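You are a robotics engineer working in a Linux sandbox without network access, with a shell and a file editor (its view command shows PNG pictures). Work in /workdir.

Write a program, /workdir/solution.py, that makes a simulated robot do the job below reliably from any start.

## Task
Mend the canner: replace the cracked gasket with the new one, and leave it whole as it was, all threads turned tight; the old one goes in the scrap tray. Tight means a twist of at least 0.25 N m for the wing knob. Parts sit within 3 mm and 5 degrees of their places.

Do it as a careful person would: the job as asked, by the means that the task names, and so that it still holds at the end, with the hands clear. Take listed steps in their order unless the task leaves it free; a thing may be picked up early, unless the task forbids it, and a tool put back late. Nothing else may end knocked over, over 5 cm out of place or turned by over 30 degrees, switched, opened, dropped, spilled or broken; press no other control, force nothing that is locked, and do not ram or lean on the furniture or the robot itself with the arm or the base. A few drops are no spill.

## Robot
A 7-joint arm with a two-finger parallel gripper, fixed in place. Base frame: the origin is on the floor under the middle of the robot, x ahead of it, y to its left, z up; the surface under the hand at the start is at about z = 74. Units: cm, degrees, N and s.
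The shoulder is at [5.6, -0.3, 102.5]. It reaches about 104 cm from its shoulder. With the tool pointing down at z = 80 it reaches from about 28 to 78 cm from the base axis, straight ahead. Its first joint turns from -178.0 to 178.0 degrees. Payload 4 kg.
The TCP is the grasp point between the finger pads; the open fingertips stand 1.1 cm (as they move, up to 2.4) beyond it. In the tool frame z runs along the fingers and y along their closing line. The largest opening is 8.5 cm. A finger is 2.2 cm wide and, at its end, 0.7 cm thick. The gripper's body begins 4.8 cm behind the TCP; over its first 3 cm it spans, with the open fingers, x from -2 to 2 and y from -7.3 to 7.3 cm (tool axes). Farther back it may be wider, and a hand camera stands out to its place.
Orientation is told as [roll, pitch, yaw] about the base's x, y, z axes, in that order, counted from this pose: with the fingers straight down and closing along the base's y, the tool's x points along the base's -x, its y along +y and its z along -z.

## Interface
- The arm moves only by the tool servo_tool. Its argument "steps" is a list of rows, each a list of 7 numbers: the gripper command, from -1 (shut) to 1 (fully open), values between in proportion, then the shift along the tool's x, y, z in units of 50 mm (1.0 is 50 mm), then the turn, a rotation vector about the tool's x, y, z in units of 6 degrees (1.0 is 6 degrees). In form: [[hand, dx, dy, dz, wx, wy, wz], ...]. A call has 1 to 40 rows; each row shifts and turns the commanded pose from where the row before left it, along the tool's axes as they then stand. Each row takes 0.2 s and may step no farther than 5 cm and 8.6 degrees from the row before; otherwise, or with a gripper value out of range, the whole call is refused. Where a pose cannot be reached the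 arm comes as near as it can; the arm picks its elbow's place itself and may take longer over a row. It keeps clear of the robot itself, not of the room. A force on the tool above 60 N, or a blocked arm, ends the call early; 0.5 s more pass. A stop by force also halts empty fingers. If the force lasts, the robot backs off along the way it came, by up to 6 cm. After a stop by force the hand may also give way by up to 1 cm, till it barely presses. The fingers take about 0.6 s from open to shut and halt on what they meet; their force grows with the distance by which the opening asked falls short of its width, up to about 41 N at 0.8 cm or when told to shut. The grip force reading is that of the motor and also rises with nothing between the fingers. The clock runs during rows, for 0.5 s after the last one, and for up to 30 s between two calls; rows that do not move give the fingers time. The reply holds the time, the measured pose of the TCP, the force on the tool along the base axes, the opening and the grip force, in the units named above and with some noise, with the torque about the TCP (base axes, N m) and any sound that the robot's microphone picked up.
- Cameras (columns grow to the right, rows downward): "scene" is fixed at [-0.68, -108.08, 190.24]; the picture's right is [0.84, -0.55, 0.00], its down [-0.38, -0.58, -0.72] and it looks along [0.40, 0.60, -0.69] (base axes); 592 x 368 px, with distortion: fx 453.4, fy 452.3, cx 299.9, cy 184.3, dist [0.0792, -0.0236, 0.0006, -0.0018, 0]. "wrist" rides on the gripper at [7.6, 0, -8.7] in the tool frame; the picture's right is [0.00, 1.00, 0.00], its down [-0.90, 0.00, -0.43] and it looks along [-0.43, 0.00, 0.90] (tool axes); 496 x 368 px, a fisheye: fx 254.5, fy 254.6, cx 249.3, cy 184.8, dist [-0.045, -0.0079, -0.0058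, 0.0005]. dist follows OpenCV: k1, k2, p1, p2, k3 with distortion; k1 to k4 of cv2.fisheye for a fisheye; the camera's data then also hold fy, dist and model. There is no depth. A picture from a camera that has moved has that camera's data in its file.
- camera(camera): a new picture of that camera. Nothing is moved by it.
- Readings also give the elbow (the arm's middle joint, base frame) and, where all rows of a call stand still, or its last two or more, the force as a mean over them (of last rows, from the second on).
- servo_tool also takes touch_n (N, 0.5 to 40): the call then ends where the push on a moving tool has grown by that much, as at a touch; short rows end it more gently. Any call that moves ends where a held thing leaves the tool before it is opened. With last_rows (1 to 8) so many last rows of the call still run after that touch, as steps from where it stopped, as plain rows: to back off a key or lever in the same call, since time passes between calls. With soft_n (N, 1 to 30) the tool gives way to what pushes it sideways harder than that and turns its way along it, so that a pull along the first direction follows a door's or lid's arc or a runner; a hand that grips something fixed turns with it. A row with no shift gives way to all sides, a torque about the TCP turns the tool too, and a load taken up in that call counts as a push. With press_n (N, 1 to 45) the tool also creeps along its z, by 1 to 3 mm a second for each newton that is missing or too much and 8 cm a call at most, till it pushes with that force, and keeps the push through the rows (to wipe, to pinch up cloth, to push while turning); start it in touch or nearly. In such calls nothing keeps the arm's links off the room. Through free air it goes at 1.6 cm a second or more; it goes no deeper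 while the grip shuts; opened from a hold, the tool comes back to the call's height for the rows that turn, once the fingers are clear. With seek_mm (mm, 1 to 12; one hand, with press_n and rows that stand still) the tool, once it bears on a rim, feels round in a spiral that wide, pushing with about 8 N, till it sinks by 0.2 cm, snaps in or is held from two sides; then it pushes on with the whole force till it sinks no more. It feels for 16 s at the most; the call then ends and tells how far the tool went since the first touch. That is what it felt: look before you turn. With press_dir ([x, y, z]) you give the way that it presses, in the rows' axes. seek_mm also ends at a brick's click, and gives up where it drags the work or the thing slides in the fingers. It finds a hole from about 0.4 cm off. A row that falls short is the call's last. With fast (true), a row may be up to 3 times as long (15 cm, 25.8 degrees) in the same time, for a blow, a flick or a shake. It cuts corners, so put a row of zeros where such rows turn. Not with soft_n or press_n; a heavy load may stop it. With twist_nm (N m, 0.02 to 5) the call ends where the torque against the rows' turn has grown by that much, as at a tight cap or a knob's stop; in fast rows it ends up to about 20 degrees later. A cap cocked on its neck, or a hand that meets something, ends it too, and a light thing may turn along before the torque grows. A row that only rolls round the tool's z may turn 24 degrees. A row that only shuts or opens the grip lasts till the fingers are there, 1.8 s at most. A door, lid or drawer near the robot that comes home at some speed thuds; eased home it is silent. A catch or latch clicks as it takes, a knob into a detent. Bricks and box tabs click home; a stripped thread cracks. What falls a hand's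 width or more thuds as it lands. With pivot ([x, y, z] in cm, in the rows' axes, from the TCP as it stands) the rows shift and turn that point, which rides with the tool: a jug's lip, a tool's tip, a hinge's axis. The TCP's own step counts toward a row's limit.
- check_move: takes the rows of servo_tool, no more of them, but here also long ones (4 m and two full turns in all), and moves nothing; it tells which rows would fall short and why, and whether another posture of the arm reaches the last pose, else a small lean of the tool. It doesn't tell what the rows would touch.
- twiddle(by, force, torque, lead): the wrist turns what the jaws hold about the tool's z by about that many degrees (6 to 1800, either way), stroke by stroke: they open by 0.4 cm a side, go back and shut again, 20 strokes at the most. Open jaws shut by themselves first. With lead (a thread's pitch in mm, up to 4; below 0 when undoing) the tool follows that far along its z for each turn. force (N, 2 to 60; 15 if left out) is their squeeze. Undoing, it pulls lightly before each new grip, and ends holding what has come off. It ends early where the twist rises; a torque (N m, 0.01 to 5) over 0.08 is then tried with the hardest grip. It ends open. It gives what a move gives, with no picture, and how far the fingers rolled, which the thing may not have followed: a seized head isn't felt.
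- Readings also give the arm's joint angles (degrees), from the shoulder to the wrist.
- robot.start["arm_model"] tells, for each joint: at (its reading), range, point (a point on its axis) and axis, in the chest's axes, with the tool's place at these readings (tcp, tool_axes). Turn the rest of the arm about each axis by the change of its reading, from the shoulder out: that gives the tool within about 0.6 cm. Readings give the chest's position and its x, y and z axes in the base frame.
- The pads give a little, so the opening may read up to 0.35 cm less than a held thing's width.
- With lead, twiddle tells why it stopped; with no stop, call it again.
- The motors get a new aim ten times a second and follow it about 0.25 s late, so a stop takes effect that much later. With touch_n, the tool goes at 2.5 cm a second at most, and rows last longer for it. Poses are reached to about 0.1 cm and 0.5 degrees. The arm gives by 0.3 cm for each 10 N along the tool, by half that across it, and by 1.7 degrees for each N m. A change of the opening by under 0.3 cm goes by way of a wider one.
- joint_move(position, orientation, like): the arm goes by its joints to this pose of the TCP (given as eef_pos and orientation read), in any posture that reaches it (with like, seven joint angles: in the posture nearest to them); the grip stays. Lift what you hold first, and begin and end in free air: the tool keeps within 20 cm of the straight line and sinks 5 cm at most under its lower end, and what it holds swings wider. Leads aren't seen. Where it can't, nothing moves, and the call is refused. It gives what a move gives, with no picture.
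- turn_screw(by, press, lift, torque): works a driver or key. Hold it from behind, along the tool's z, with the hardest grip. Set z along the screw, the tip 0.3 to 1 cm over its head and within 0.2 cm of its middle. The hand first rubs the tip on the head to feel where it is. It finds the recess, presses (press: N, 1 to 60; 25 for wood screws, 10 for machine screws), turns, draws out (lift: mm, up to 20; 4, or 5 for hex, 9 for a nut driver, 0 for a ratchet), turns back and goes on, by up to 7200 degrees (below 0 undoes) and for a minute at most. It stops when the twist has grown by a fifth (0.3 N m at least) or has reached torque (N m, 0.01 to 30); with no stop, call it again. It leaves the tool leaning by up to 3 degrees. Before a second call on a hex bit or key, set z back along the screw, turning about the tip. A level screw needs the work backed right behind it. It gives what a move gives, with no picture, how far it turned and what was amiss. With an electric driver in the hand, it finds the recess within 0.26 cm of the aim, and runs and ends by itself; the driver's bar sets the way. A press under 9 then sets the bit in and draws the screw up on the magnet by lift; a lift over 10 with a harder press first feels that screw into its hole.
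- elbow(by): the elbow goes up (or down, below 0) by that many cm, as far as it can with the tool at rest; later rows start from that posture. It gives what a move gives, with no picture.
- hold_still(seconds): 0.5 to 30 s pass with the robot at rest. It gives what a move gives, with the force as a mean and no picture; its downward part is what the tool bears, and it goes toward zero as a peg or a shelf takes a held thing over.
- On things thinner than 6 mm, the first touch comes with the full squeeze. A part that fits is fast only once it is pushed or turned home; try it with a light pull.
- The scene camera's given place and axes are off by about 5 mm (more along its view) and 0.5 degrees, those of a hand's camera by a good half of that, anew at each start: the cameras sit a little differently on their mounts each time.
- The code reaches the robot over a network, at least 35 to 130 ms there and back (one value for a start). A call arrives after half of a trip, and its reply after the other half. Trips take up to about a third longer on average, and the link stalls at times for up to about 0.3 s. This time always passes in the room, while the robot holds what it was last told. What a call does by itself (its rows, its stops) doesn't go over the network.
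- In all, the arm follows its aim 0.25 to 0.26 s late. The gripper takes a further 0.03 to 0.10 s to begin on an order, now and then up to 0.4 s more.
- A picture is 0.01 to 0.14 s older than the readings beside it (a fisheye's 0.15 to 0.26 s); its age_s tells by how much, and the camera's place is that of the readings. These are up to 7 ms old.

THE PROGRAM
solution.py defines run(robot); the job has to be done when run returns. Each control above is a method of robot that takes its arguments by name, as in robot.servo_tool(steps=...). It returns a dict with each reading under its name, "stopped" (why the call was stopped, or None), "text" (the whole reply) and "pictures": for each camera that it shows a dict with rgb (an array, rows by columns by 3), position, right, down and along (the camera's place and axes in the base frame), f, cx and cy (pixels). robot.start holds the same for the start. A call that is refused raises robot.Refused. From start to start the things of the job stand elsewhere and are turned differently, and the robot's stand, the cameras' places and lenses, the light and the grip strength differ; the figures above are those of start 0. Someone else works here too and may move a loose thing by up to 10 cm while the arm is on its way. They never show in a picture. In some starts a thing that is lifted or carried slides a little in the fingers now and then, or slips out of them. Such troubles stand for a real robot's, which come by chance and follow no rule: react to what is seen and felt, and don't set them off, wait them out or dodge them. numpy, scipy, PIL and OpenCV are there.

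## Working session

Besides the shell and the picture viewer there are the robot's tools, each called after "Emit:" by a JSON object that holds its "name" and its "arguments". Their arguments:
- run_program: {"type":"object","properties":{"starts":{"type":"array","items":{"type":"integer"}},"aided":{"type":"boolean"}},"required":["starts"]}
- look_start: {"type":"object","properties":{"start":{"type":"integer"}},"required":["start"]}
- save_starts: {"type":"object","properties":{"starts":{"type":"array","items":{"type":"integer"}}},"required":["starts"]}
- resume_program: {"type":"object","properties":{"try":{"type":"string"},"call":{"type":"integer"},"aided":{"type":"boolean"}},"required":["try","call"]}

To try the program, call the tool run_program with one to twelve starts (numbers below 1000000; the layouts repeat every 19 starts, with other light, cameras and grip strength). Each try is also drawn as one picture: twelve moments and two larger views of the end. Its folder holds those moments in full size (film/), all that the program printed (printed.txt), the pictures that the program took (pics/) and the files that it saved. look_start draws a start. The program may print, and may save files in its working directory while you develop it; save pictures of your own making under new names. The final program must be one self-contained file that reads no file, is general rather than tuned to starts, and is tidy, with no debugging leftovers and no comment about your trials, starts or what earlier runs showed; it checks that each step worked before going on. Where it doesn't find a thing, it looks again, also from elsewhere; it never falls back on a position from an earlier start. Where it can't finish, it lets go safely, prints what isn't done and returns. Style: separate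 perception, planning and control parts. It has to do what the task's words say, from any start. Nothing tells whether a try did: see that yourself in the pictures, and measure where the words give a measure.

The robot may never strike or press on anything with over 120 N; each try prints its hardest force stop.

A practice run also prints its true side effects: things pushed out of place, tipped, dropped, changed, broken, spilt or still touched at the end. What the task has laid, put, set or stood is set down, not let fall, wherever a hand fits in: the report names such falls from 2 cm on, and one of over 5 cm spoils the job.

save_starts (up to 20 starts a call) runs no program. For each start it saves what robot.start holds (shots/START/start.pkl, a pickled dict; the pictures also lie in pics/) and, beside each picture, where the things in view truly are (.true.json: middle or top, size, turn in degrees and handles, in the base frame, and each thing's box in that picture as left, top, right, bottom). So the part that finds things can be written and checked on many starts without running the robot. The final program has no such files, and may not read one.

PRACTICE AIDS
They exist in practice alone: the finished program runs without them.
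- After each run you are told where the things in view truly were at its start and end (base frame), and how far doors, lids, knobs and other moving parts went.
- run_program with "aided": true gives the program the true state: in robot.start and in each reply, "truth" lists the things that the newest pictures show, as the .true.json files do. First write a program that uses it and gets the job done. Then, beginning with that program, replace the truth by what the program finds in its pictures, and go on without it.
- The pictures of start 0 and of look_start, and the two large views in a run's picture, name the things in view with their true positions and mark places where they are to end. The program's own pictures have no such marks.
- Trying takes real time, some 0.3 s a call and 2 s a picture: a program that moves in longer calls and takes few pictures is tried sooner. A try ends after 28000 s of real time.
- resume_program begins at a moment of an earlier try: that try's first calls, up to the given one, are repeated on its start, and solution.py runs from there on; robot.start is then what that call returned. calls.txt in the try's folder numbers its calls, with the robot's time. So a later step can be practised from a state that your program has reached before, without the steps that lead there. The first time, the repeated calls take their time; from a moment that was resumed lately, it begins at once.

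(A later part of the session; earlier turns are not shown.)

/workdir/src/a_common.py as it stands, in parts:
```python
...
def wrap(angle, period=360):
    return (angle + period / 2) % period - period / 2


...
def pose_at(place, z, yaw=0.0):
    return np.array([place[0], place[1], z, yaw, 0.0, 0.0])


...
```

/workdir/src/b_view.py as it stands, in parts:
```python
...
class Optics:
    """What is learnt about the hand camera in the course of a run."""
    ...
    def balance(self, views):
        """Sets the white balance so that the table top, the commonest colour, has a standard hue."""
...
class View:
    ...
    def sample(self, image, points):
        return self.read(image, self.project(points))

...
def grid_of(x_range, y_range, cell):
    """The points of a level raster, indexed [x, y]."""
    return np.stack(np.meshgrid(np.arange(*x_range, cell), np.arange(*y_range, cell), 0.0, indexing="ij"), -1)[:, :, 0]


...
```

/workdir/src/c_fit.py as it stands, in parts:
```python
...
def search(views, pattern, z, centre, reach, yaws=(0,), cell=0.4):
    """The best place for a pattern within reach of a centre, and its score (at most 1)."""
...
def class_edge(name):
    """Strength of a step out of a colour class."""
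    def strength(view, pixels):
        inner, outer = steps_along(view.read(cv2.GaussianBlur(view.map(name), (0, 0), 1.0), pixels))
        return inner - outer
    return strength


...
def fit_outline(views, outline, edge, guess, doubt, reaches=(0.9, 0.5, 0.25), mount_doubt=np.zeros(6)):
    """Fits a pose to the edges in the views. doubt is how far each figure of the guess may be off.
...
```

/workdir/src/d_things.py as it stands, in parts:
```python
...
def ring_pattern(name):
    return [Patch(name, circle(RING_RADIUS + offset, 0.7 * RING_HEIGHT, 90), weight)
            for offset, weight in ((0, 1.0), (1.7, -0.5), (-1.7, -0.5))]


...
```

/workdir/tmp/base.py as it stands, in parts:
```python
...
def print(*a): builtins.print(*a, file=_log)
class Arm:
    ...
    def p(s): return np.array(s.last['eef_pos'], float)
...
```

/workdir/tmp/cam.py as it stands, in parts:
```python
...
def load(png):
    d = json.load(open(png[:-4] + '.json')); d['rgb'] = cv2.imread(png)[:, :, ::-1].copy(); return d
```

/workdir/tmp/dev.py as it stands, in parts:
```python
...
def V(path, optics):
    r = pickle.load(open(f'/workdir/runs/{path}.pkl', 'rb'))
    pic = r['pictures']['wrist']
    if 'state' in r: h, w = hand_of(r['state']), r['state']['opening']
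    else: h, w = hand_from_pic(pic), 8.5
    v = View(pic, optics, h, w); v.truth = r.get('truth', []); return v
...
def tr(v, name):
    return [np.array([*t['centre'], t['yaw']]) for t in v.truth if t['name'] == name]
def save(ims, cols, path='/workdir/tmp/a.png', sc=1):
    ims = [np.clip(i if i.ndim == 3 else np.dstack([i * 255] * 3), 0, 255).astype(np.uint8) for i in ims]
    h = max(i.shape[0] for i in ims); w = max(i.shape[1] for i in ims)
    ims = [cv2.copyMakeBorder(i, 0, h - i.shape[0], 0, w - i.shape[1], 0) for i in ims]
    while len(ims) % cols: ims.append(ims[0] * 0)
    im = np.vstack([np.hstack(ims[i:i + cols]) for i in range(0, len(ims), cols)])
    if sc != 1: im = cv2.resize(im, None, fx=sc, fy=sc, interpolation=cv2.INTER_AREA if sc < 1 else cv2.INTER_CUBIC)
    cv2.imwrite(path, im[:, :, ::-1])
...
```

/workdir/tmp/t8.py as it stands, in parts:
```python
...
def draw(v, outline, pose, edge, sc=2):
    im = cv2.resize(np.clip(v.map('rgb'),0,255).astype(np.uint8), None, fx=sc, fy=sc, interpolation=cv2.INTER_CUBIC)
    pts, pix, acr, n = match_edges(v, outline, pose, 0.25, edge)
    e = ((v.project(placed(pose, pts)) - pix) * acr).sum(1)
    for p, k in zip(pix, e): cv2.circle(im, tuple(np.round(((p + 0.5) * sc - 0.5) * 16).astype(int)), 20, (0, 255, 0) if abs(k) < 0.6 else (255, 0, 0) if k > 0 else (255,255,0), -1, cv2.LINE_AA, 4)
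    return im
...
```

View /workdir/tmp/a.png

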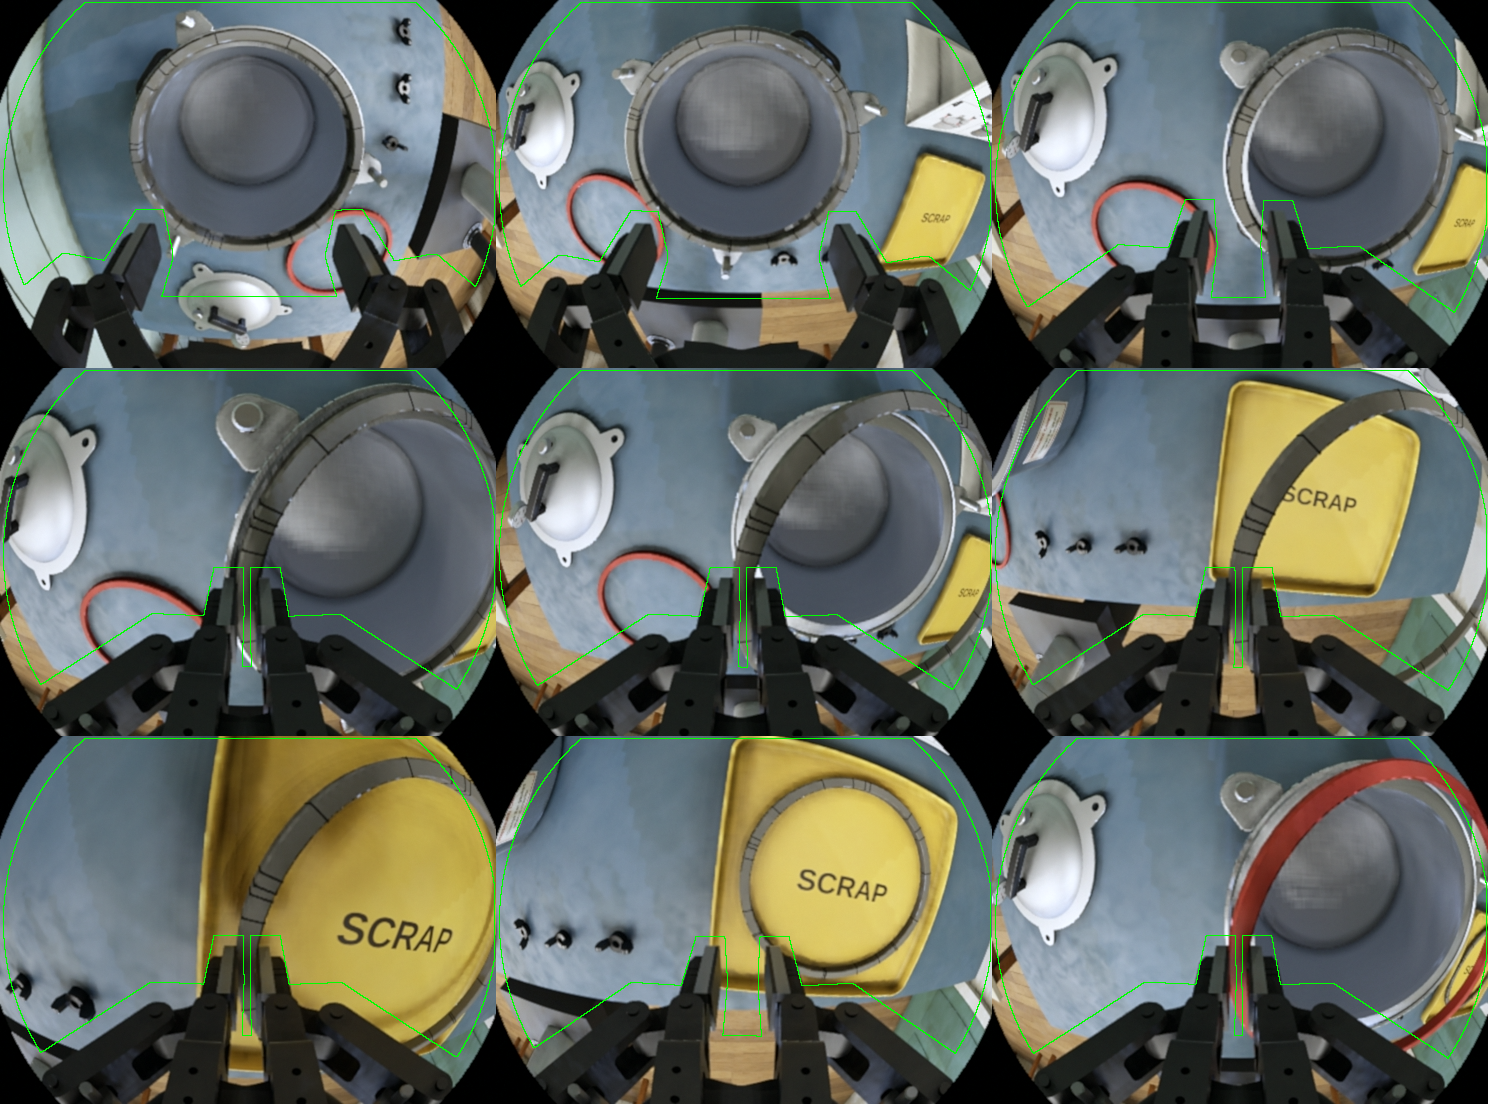

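```bash
cd /workdir/tmp; cat > t14.py <<'EOF'
from t8 import *
o = Optics(); o.balance([V('008_start22/s1', o), V('008_start22/s2', o)]); o.mount=np.array([0.12,0.18,0.34,-0.06,0.2,-0.12])
ims=[]
for n in ['012_start3/o0','012_start3/o1','013_start3/g0','013_start3/g2','013_start3/g3','013_start3/g4','013_start3/g5']:
    v = V(n, o); t = tr(v,'cracked gasket')[0]; p = pose_at(t, t[2]-0.6)
    g, s = search([v], ring_pattern('grey'), p[2], p+[3,2,0,0,0,0], 10)
    f = fit_outline([v], RING_OUTLINE, class_edge('grey'), g, [1,1,0.3,0,3,3])
    print(n, (g-p)[:2], round(s,2), f.pose-p, round(f.support,2), f.spread)
    ims.append(draw(v, RING_OUTLINE, f.pose, class_edge('grey')))
for n in ['013_start3/g3','013_start3/g5']:
    v = V(n, o); t = tr(v,'scrap tray')[0]; p = pose_at(t, 74, t[3])
    g, s = search([v], TRAY_PATTERN, 74, p+[3,2,0,0,0,0], 10, np.arange(0,90,5))
    f = fit_outline([v], TRAY_OUTLINE, class_edge('yellow'), g, [1,1,0,5,0,0])
    print(n, (g-p)[:4], round(s,2), f.pose-p, round(f.support,2), f.spread)
    ims.append(draw(v, TRAY_OUTLINE, f.pose, class_edge('yellow')))
save(ims,3,sc=0.5)
for st in (20,21,22,23,25,27,29,30,32,34,35,37):
    o = Optics(); vs=[V(f'008_start{st}/s{i}', o) for i in (1,2,3)]; o.balance(vs)
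    T = {t['name']:t for v in vs for t in v.truth}
    t0=time.time()
    g, s = search(vs, TRAY_PATTERN, 74, (50,0), 70, np.arange(0,90,6), cell=0.8)
    r, sr = search(vs, ring_pattern('red'), 74, (50,0), 60, cell=0.5)
    c, sc = search(vs, LID_PATTERN, LID_SEAT, (62,0), 35, np.arange(0,360,5), cell=0.5)
    t1=time.time()
    f = fit_outline(vs, LID_OUTLINE, metal_edge, c, [2,2,0,5,0,0])
    print(st, 'tray', g[:2]-T['scrap tray']['centre'][:2], wrap(g[3]-T['scrap tray']['yaw'],90), round(s,2), 'ring', r[:2]-T['gasket']['centre'][:2], round(sr,2), 'can', c[:2]-T['cracked gasket']['centre'][:2], wrap(c[3]-T['canner lid']['yaw']), round(sc,2), f.pose[:2]-T['cracked gasket']['centre'][:2], round(wrap(f.pose[3]-T['canner lid']['yaw']),1), round(f.support,2), round(t1-t0,1))
EOF
python3 t14.py
```

```text
012_start3/o0 [ 0.2 -0. ] 0.87 [ 0.05 -0.24  0.09  0.   -0.83 -0.18] 0.47 [0.05 0.03 0.04 0.   0.52 0.6 ]
012_start3/o1 [ 0.2 -0. ] 0.83 [ 0.32  0.1   0.14  0.   -0.05 -1.16] 0.45 [0.03 0.05 0.04 0.   0.64 0.52]
013_start3/g0 [0.2 0.4] 0.59 [0.46 0.54 0.05 0.   0.02 1.09] 0.52 [0.02 0.02 0.05 0.   0.39 0.32]
013_start3/g2 [-0.2 -0. ] 0.22 [ 0.12  0.    0.25  0.   -1.02 -0.66] 0.52 [0.02 0.04 0.06 0.   0.37 0.43]
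013_start3/g3 [-0.2  0. ] 0.24 [ 0.18 -0.24 -0.24  0.   -3.97 -1.34] 0.51 [0.02 0.04 0.06 0.   0.62 0.51]
013_start3/g4 [-0.2  0. ] 0.31 [ 0.24 -0.2  -0.25  0.   -3.29 -1.37] 0.52 [0.03 0.04 0.07 0.   0.47 0.47]
013_start3/g5 [0.2 0. ] 0.92 [ 0.14  0.01 -0.3   0.   -0.23  0.8 ] 0.58 [0.02 0.02 0.05 0.   0.36 0.33]
013_start3/g3 [ -0.2  -0.8   0.  182. ] 0.7 [  0.35  -0.19   0.   179.95   0.     0.  ] 0.83 [0.03 0.03 0.   0.19 0.   0.  ]
013_start3/g5 [  0.2  -0.4   0.  182. ] 0.75 [  0.31  -0.18   0.   180.09   0.     0.  ] 0.64 [0.03 0.03 0.   0.22 0.   0.  ]Traceback (most recent call last):
  File "/workdir/tmp/t14.py", line 26, in <module>
    print(st, 'tray', g[:2]-T['scrap tray']['centre'][:2], wrap(g[3]-T['scrap tray']['yaw'],90), round(s,2), 'ring', r[:2]-T['gasket']['centre'][:2], round(sr,2), 'can', c[:2]-T['cracked gasket']['centre'][:2], wrap(c[3]-T['canner lid']['yaw']), round(sc,2), f.pose[:2]-T['cracked gasket']['centre'][:2], round(wrap(f.pose[3]-T['canner lid']['yaw']),1), round(f.support,2), round(t1-t0,1))
                            ~^^^^^^^^^^^^^^
KeyError: 'scrap tray'
```

View /workdir/tmp/a.png

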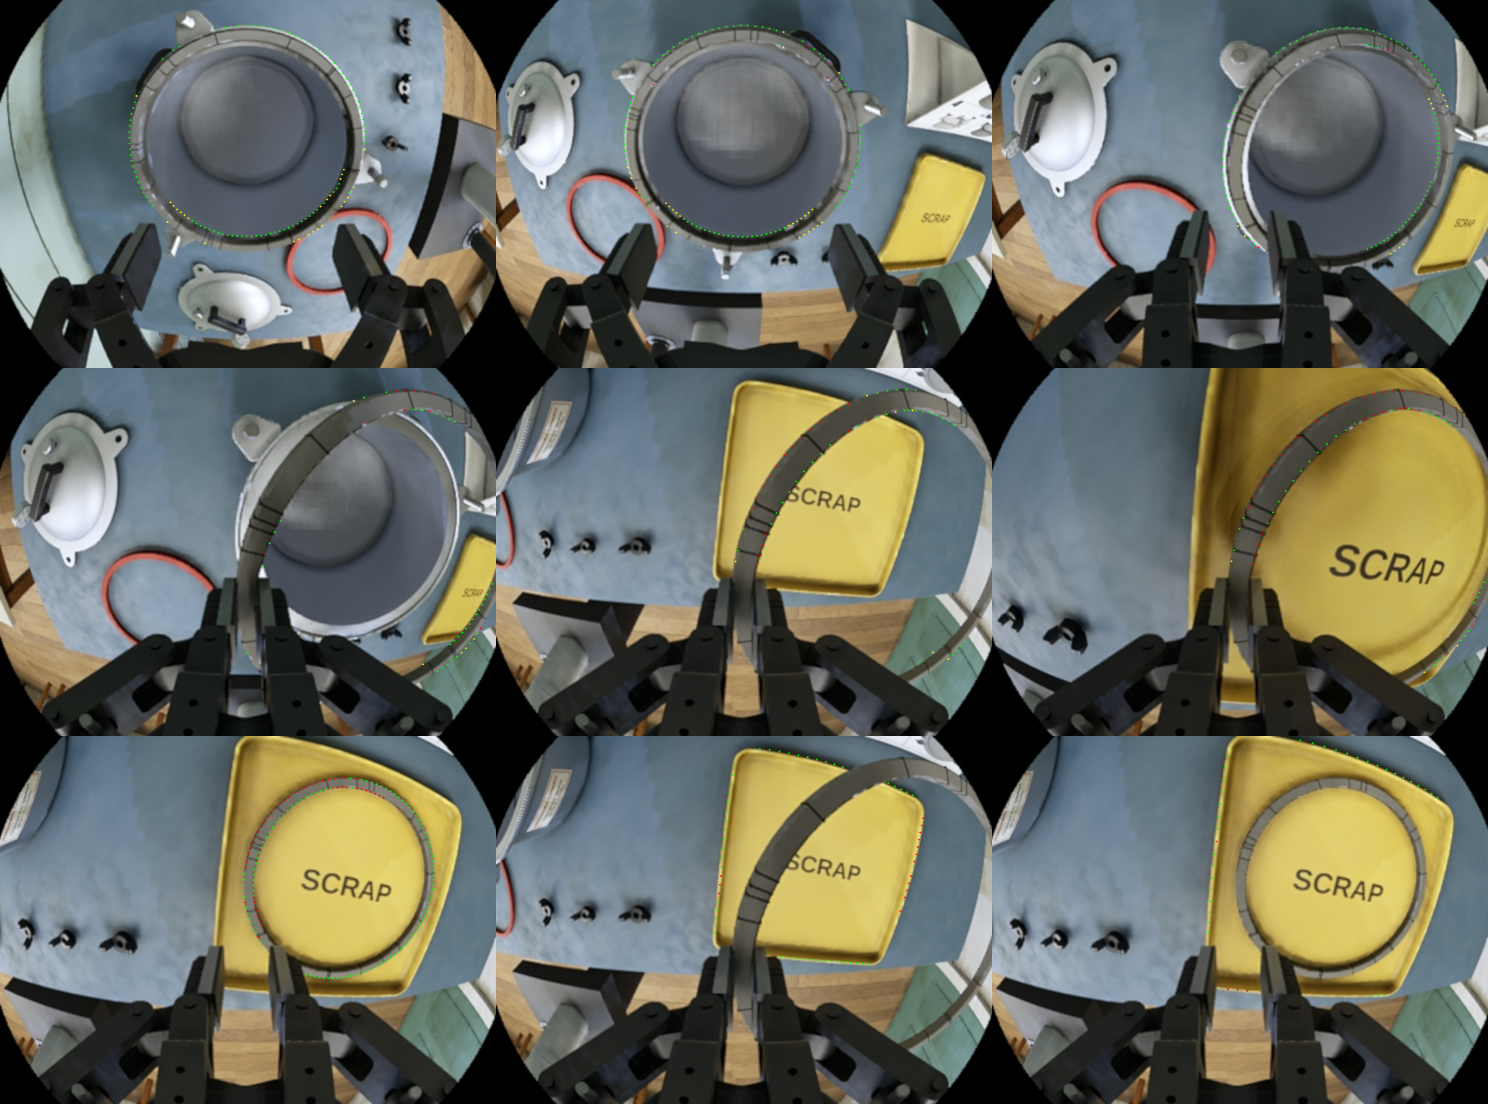

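```bash
cd /workdir/tmp; ls ../shots/0 ../shots/0/* ../pics | head -30; cat > t15.py <<'EOF'
from t8 import *
def layout(st):
    T={}
    for f in glob.glob(f'/workdir/shots/{st%19}/**/*.true.json', recursive=True)+glob.glob(f'/workdir/shots/{st%19}/*.true.json'):
        d=json.load(open(f)); d = d if isinstance(d,list) else d.get('things', d)
        for t in d: T[t['name']]=t
    return T
if __name__=='__main__':
  for st in range(19):
    T=layout(st); print(st, {k:(v['centre'][:2], v.get('yaw')) for k,v in T.items() if k in ('cracked gasket','gasket','scrap tray')}, [k for k in T if k not in ('cracked gasket','gasket','scrap tray','wing knob','canner lid','canner pot')])
EOF
python3 t15.py
```

```text
../shots/0/start.pkl

../pics:

../shots/0:
pics
start.pkl

../shots/0/pics:
000_scene.json
000_scene.png
000_scene.true.json
000_wrist.json
000_wrist.png
000_wrist.true.json
0 {'gasket': ([41.5, 3.2], -163.0), 'cracked gasket': ([73.7, -4.3], -66.0)} ['canner scrap']
1 {'gasket': ([41.1, 3.5], -108.0), 'cracked gasket': ([70.9, -10.2], -85.0)} ['canner scrap']
2 {'gasket': ([40.8, 4.2], -174.0), 'cracked gasket': ([69.3, 17.2], -95.0)} ['canner scrap']
3 {'gasket': ([38.9, 17.0], -97.0), 'cracked gasket': ([72.7, -1.3], -38.0)} ['canner scrap']
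4 {'gasket': ([39.9, 34.8], 95.0), 'cracked gasket': ([72.3, 12.4], -52.0), 'scrap tray': ([41.4, -38.8], -86.0)} ['canner scrap']
5 {'gasket': ([36.5, 12.2], -88.0), 'cracked gasket': ([62.6, 1.9], -87.0)} ['canner scrap']
6 {'gasket': ([40.6, 12.7], -180.0), 'cracked gasket': ([71.0, 13.2], -102.0), 'scrap tray': ([41.5, -34.6], -88.0)} ['canner scrap']
7 {'gasket': ([39.8, 18.6], 141.0), 'cracked gasket': ([74.3, -1.1], -78.0)} ['canner scrap']
8 {'gasket': ([37.5, 12.1], 176.0), 'cracked gasket': ([69.1, -2.4], -110.0)} ['canner scrap']
9 {'gasket': ([42.4, 13.5], -117.0), 'cracked gasket': ([72.9, 1.9], -91.0)} ['canner scrap']
10 {'gasket': ([41.2, 33.1], -163.0), 'cracked gasket': ([68.9, -2.5], -60.0)} ['canner scrap']
11 {'gasket': ([39.2, 25.1], 52.0), 'cracked gasket': ([69.6, -1.2], -92.0)} ['canner scrap']
12 {'gasket': ([38.3, 7.3], -72.0), 'cracked gasket': ([67.8, 3.4], -85.0)} ['canner scrap']
13 {'gasket': ([38.2, -11.2], -73.0), 'cracked gasket': ([67.1, -20.6], -95.0)} ['canner scrap']
14 {'gasket': ([41.1, 8.4], -91.0), 'cracked gasket': ([71.6, -2.0], -74.0)} ['canner scrap']
15 {'gasket': ([40.5, -1.3], 103.0), 'cracked gasket': ([72.1, -12.9], -113.0)} ['canner scrap']
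16 {'gasket': ([38.6, -12.9], 79.0), 'cracked gasket': ([72.9, -7.0], -42.0)} ['canner scrap']
17 {'gasket': ([40.6, 10.1], 97.0), 'cracked gasket': ([69.4, -1.5], -80.0)} ['canner scrap']
18 {'gasket': ([41.6, 15.4], -172.0), 'cracked gasket': ([73.0, 3.8], -113.0)} ['canner scrap']
```

```bash
cd /workdir/tmp; cat > t16.py <<'EOF'
from t15 import *
ims=[]
for st in (20,21,22,23,25,27,29,30,32,34,35,37):
    o = Optics(); vs=[V(f'008_start{st}/s{i}', o) for i in (1,2,3)]; o.balance(vs)
    T = layout(st)
    t0=time.time()
    g, s = search(vs, TRAY_PATTERN, 74, (50,0), 70, np.arange(0,90,6), cell=0.8)
    r, sr = search(vs, ring_pattern('red'), 74, (50,0), 60, cell=0.5)
    c, sc = search(vs, LID_PATTERN, LID_SEAT, (62,0), 35, np.arange(0,360,5), cell=0.5)
    t1=time.time()
    f = fit_outline(vs, LID_OUTLINE, metal_edge, c, [2,2,0,5,0,0])
    print(st, 'tray', g[:2]-T['canner scrap']['centre'][:2], round(s,2), 'ring', r[:2]-T['gasket']['centre'][:2], round(sr,2), 'can', c[:2]-T['cracked gasket']['centre'][:2], wrap(c[3]-T['cracked gasket']['yaw']), round(sc,2), f.pose[:2]-T['cracked gasket']['centre'][:2], round(wrap(f.pose[3]-T['cracked gasket']['yaw']),1), round(f.support,2), round(t1-t0,1))
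    grid = grid_of((10,110),(-85,85),0.5); pts = grid+TABLE*UP
    seen = np.array([v.sample(v.clear, pts) for v in vs]); blue=np.array([v.sample(v.map('blue'), pts) for v in vs])*seen
    rgb = sum(v.sample(v.map('rgb'), pts)*s[...,None] for v,s in zip(vs,seen))/np.maximum(seen.sum(0),1e-3)[...,None]
    anyb = blue.max(0)
    ims += [rgb[::-1,::-1], np.dstack([anyb*255, anyb*255, (blue.sum(0)/np.maximum(seen.sum(0),1))*255])[::-1,::-1]]
save(ims,4,sc=1.15)
EOF
python3 t16.py
```

```text
Traceback (most recent call last):
  File "/workdir/tmp/t16.py", line 12, in <module>
    print(st, 'tray', g[:2]-T['canner scrap']['centre'][:2], round(s,2), 'ring', r[:2]-T['gasket']['centre'][:2], round(sr,2), 'can', c[:2]-T['cracked gasket']['centre'][:2], wrap(c[3]-T['cracked gasket']['yaw']), round(sc,2), f.pose[:2]-T['cracked gasket']['centre'][:2], round(wrap(f.pose[3]-T['cracked gasket']['yaw']),1), round(f.support,2), round(t1-t0,1))
                            ~~~~~~~~~~~~~~~~~^^^^^^^^^^
KeyError: 'centre'
```

View /workdir/tmp/a.png

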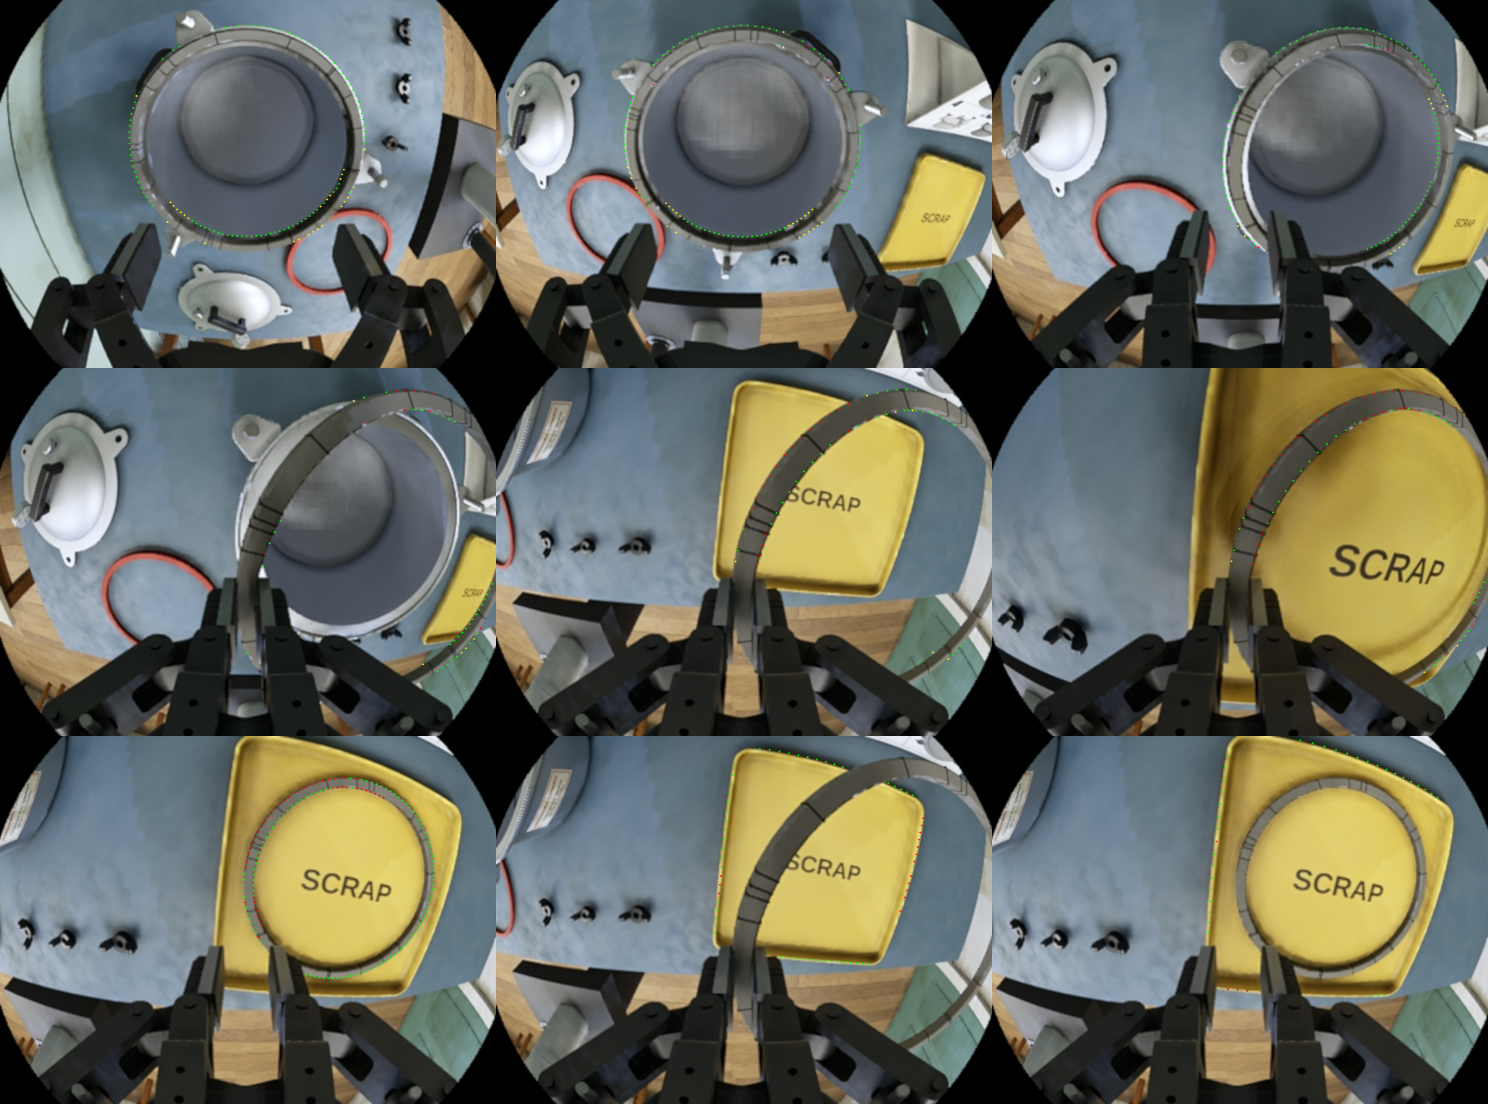

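```bash
cd /workdir/tmp; python3 -c "
from t15 import *
print(layout(0)['canner scrap'])"; sed -i "s/g\[:2\]-T\['canner scrap'\]\['centre'\]\[:2\]/g[:2]/" t16.py; python3 t16.py
```

```text
{'name': 'canner scrap', 'top': [42.6, -47.9, 74.4], 'size': [26.2, 26.2], 'yaw': -90.0}
20 tray [ 41.6 -54. ] 0.97 ring [0.4 0. ] 0.91 can [-0.4  0.2] 0.0 0.71 [0.24 0.08] 0.2 0.72 0.5
21 tray [ 40.  -42.8] 0.96 ring [-0.3  0.3] 0.91 can [-0.3  0.3] 0.0 0.76 [-0.45  0.33] -0.1 0.6 0.4
22 tray [ 40.  -53.2] 0.95 ring [ 0.1 -0.5] 1.0 can [-0.2 -0.2] -2.0 0.74 [ 0.   -0.38] -0.6 0.55 0.4
23 tray [ 42.4 -38. ] 1.0 ring [0.6 0.2] 0.97 can [-0.3  0.1] 2.0 0.69 [0.09 0.41] 0.0 0.69 0.4
25 tray [ 42.4 -34.8] 0.98 ring [-0.1 -0.2] 0.9 can [-0.5 -0.2] -3.0 0.64 [-0.63 -0.06] -4.4 0.35 0.4
27 tray [ 40.  -50.8] 0.98 ring [0.  0.4] 0.93 can [-0.6 -0.1] 0.0 0.77 [-0.2   0.25] -0.6 0.42 0.4
29 tray [ 40.8 -41.2] 0.89 ring [0.3 0.4] 0.96 can [-0.4  0. ] 0.0 0.79 [0.02 0.04] -0.1 0.8 0.4
30 tray [ 47.2 -42.8] 0.96 ring [-0.2  0.4] 0.99 can [-0.6  0.2] 2.0 0.81 [-0.09  0.16] -0.2 0.78 0.4
32 tray [ 45.6 -61.2] 0.94 ring [0.3 0.7] 0.84 can [-0.1  0.1] 0.0 0.75 [0.11 0.27] 0.4 0.67 0.4
34 tray [ 40.8 -50.8] 0.96 ring [ 0.5 -0.7] 0.94 can [-0.1 -0.1] -2.0 0.71 [ 0.1  -0.28] -0.1 0.72 0.4
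35 tray [ 39.2 -43.6] 0.97 ring [0.4 0.4] 0.83 can [-0.4  0.5] 2.0 0.56 [0.11 0.43] -0.1 0.38 0.4
37 tray [ 44.  -35.6] 0.94 ring [ 0.4 -0.4] 0.99 can [ 0.  -0.3] -2.0 0.72 [ 0.07 -0.48] 0.1 0.71 0.4
```

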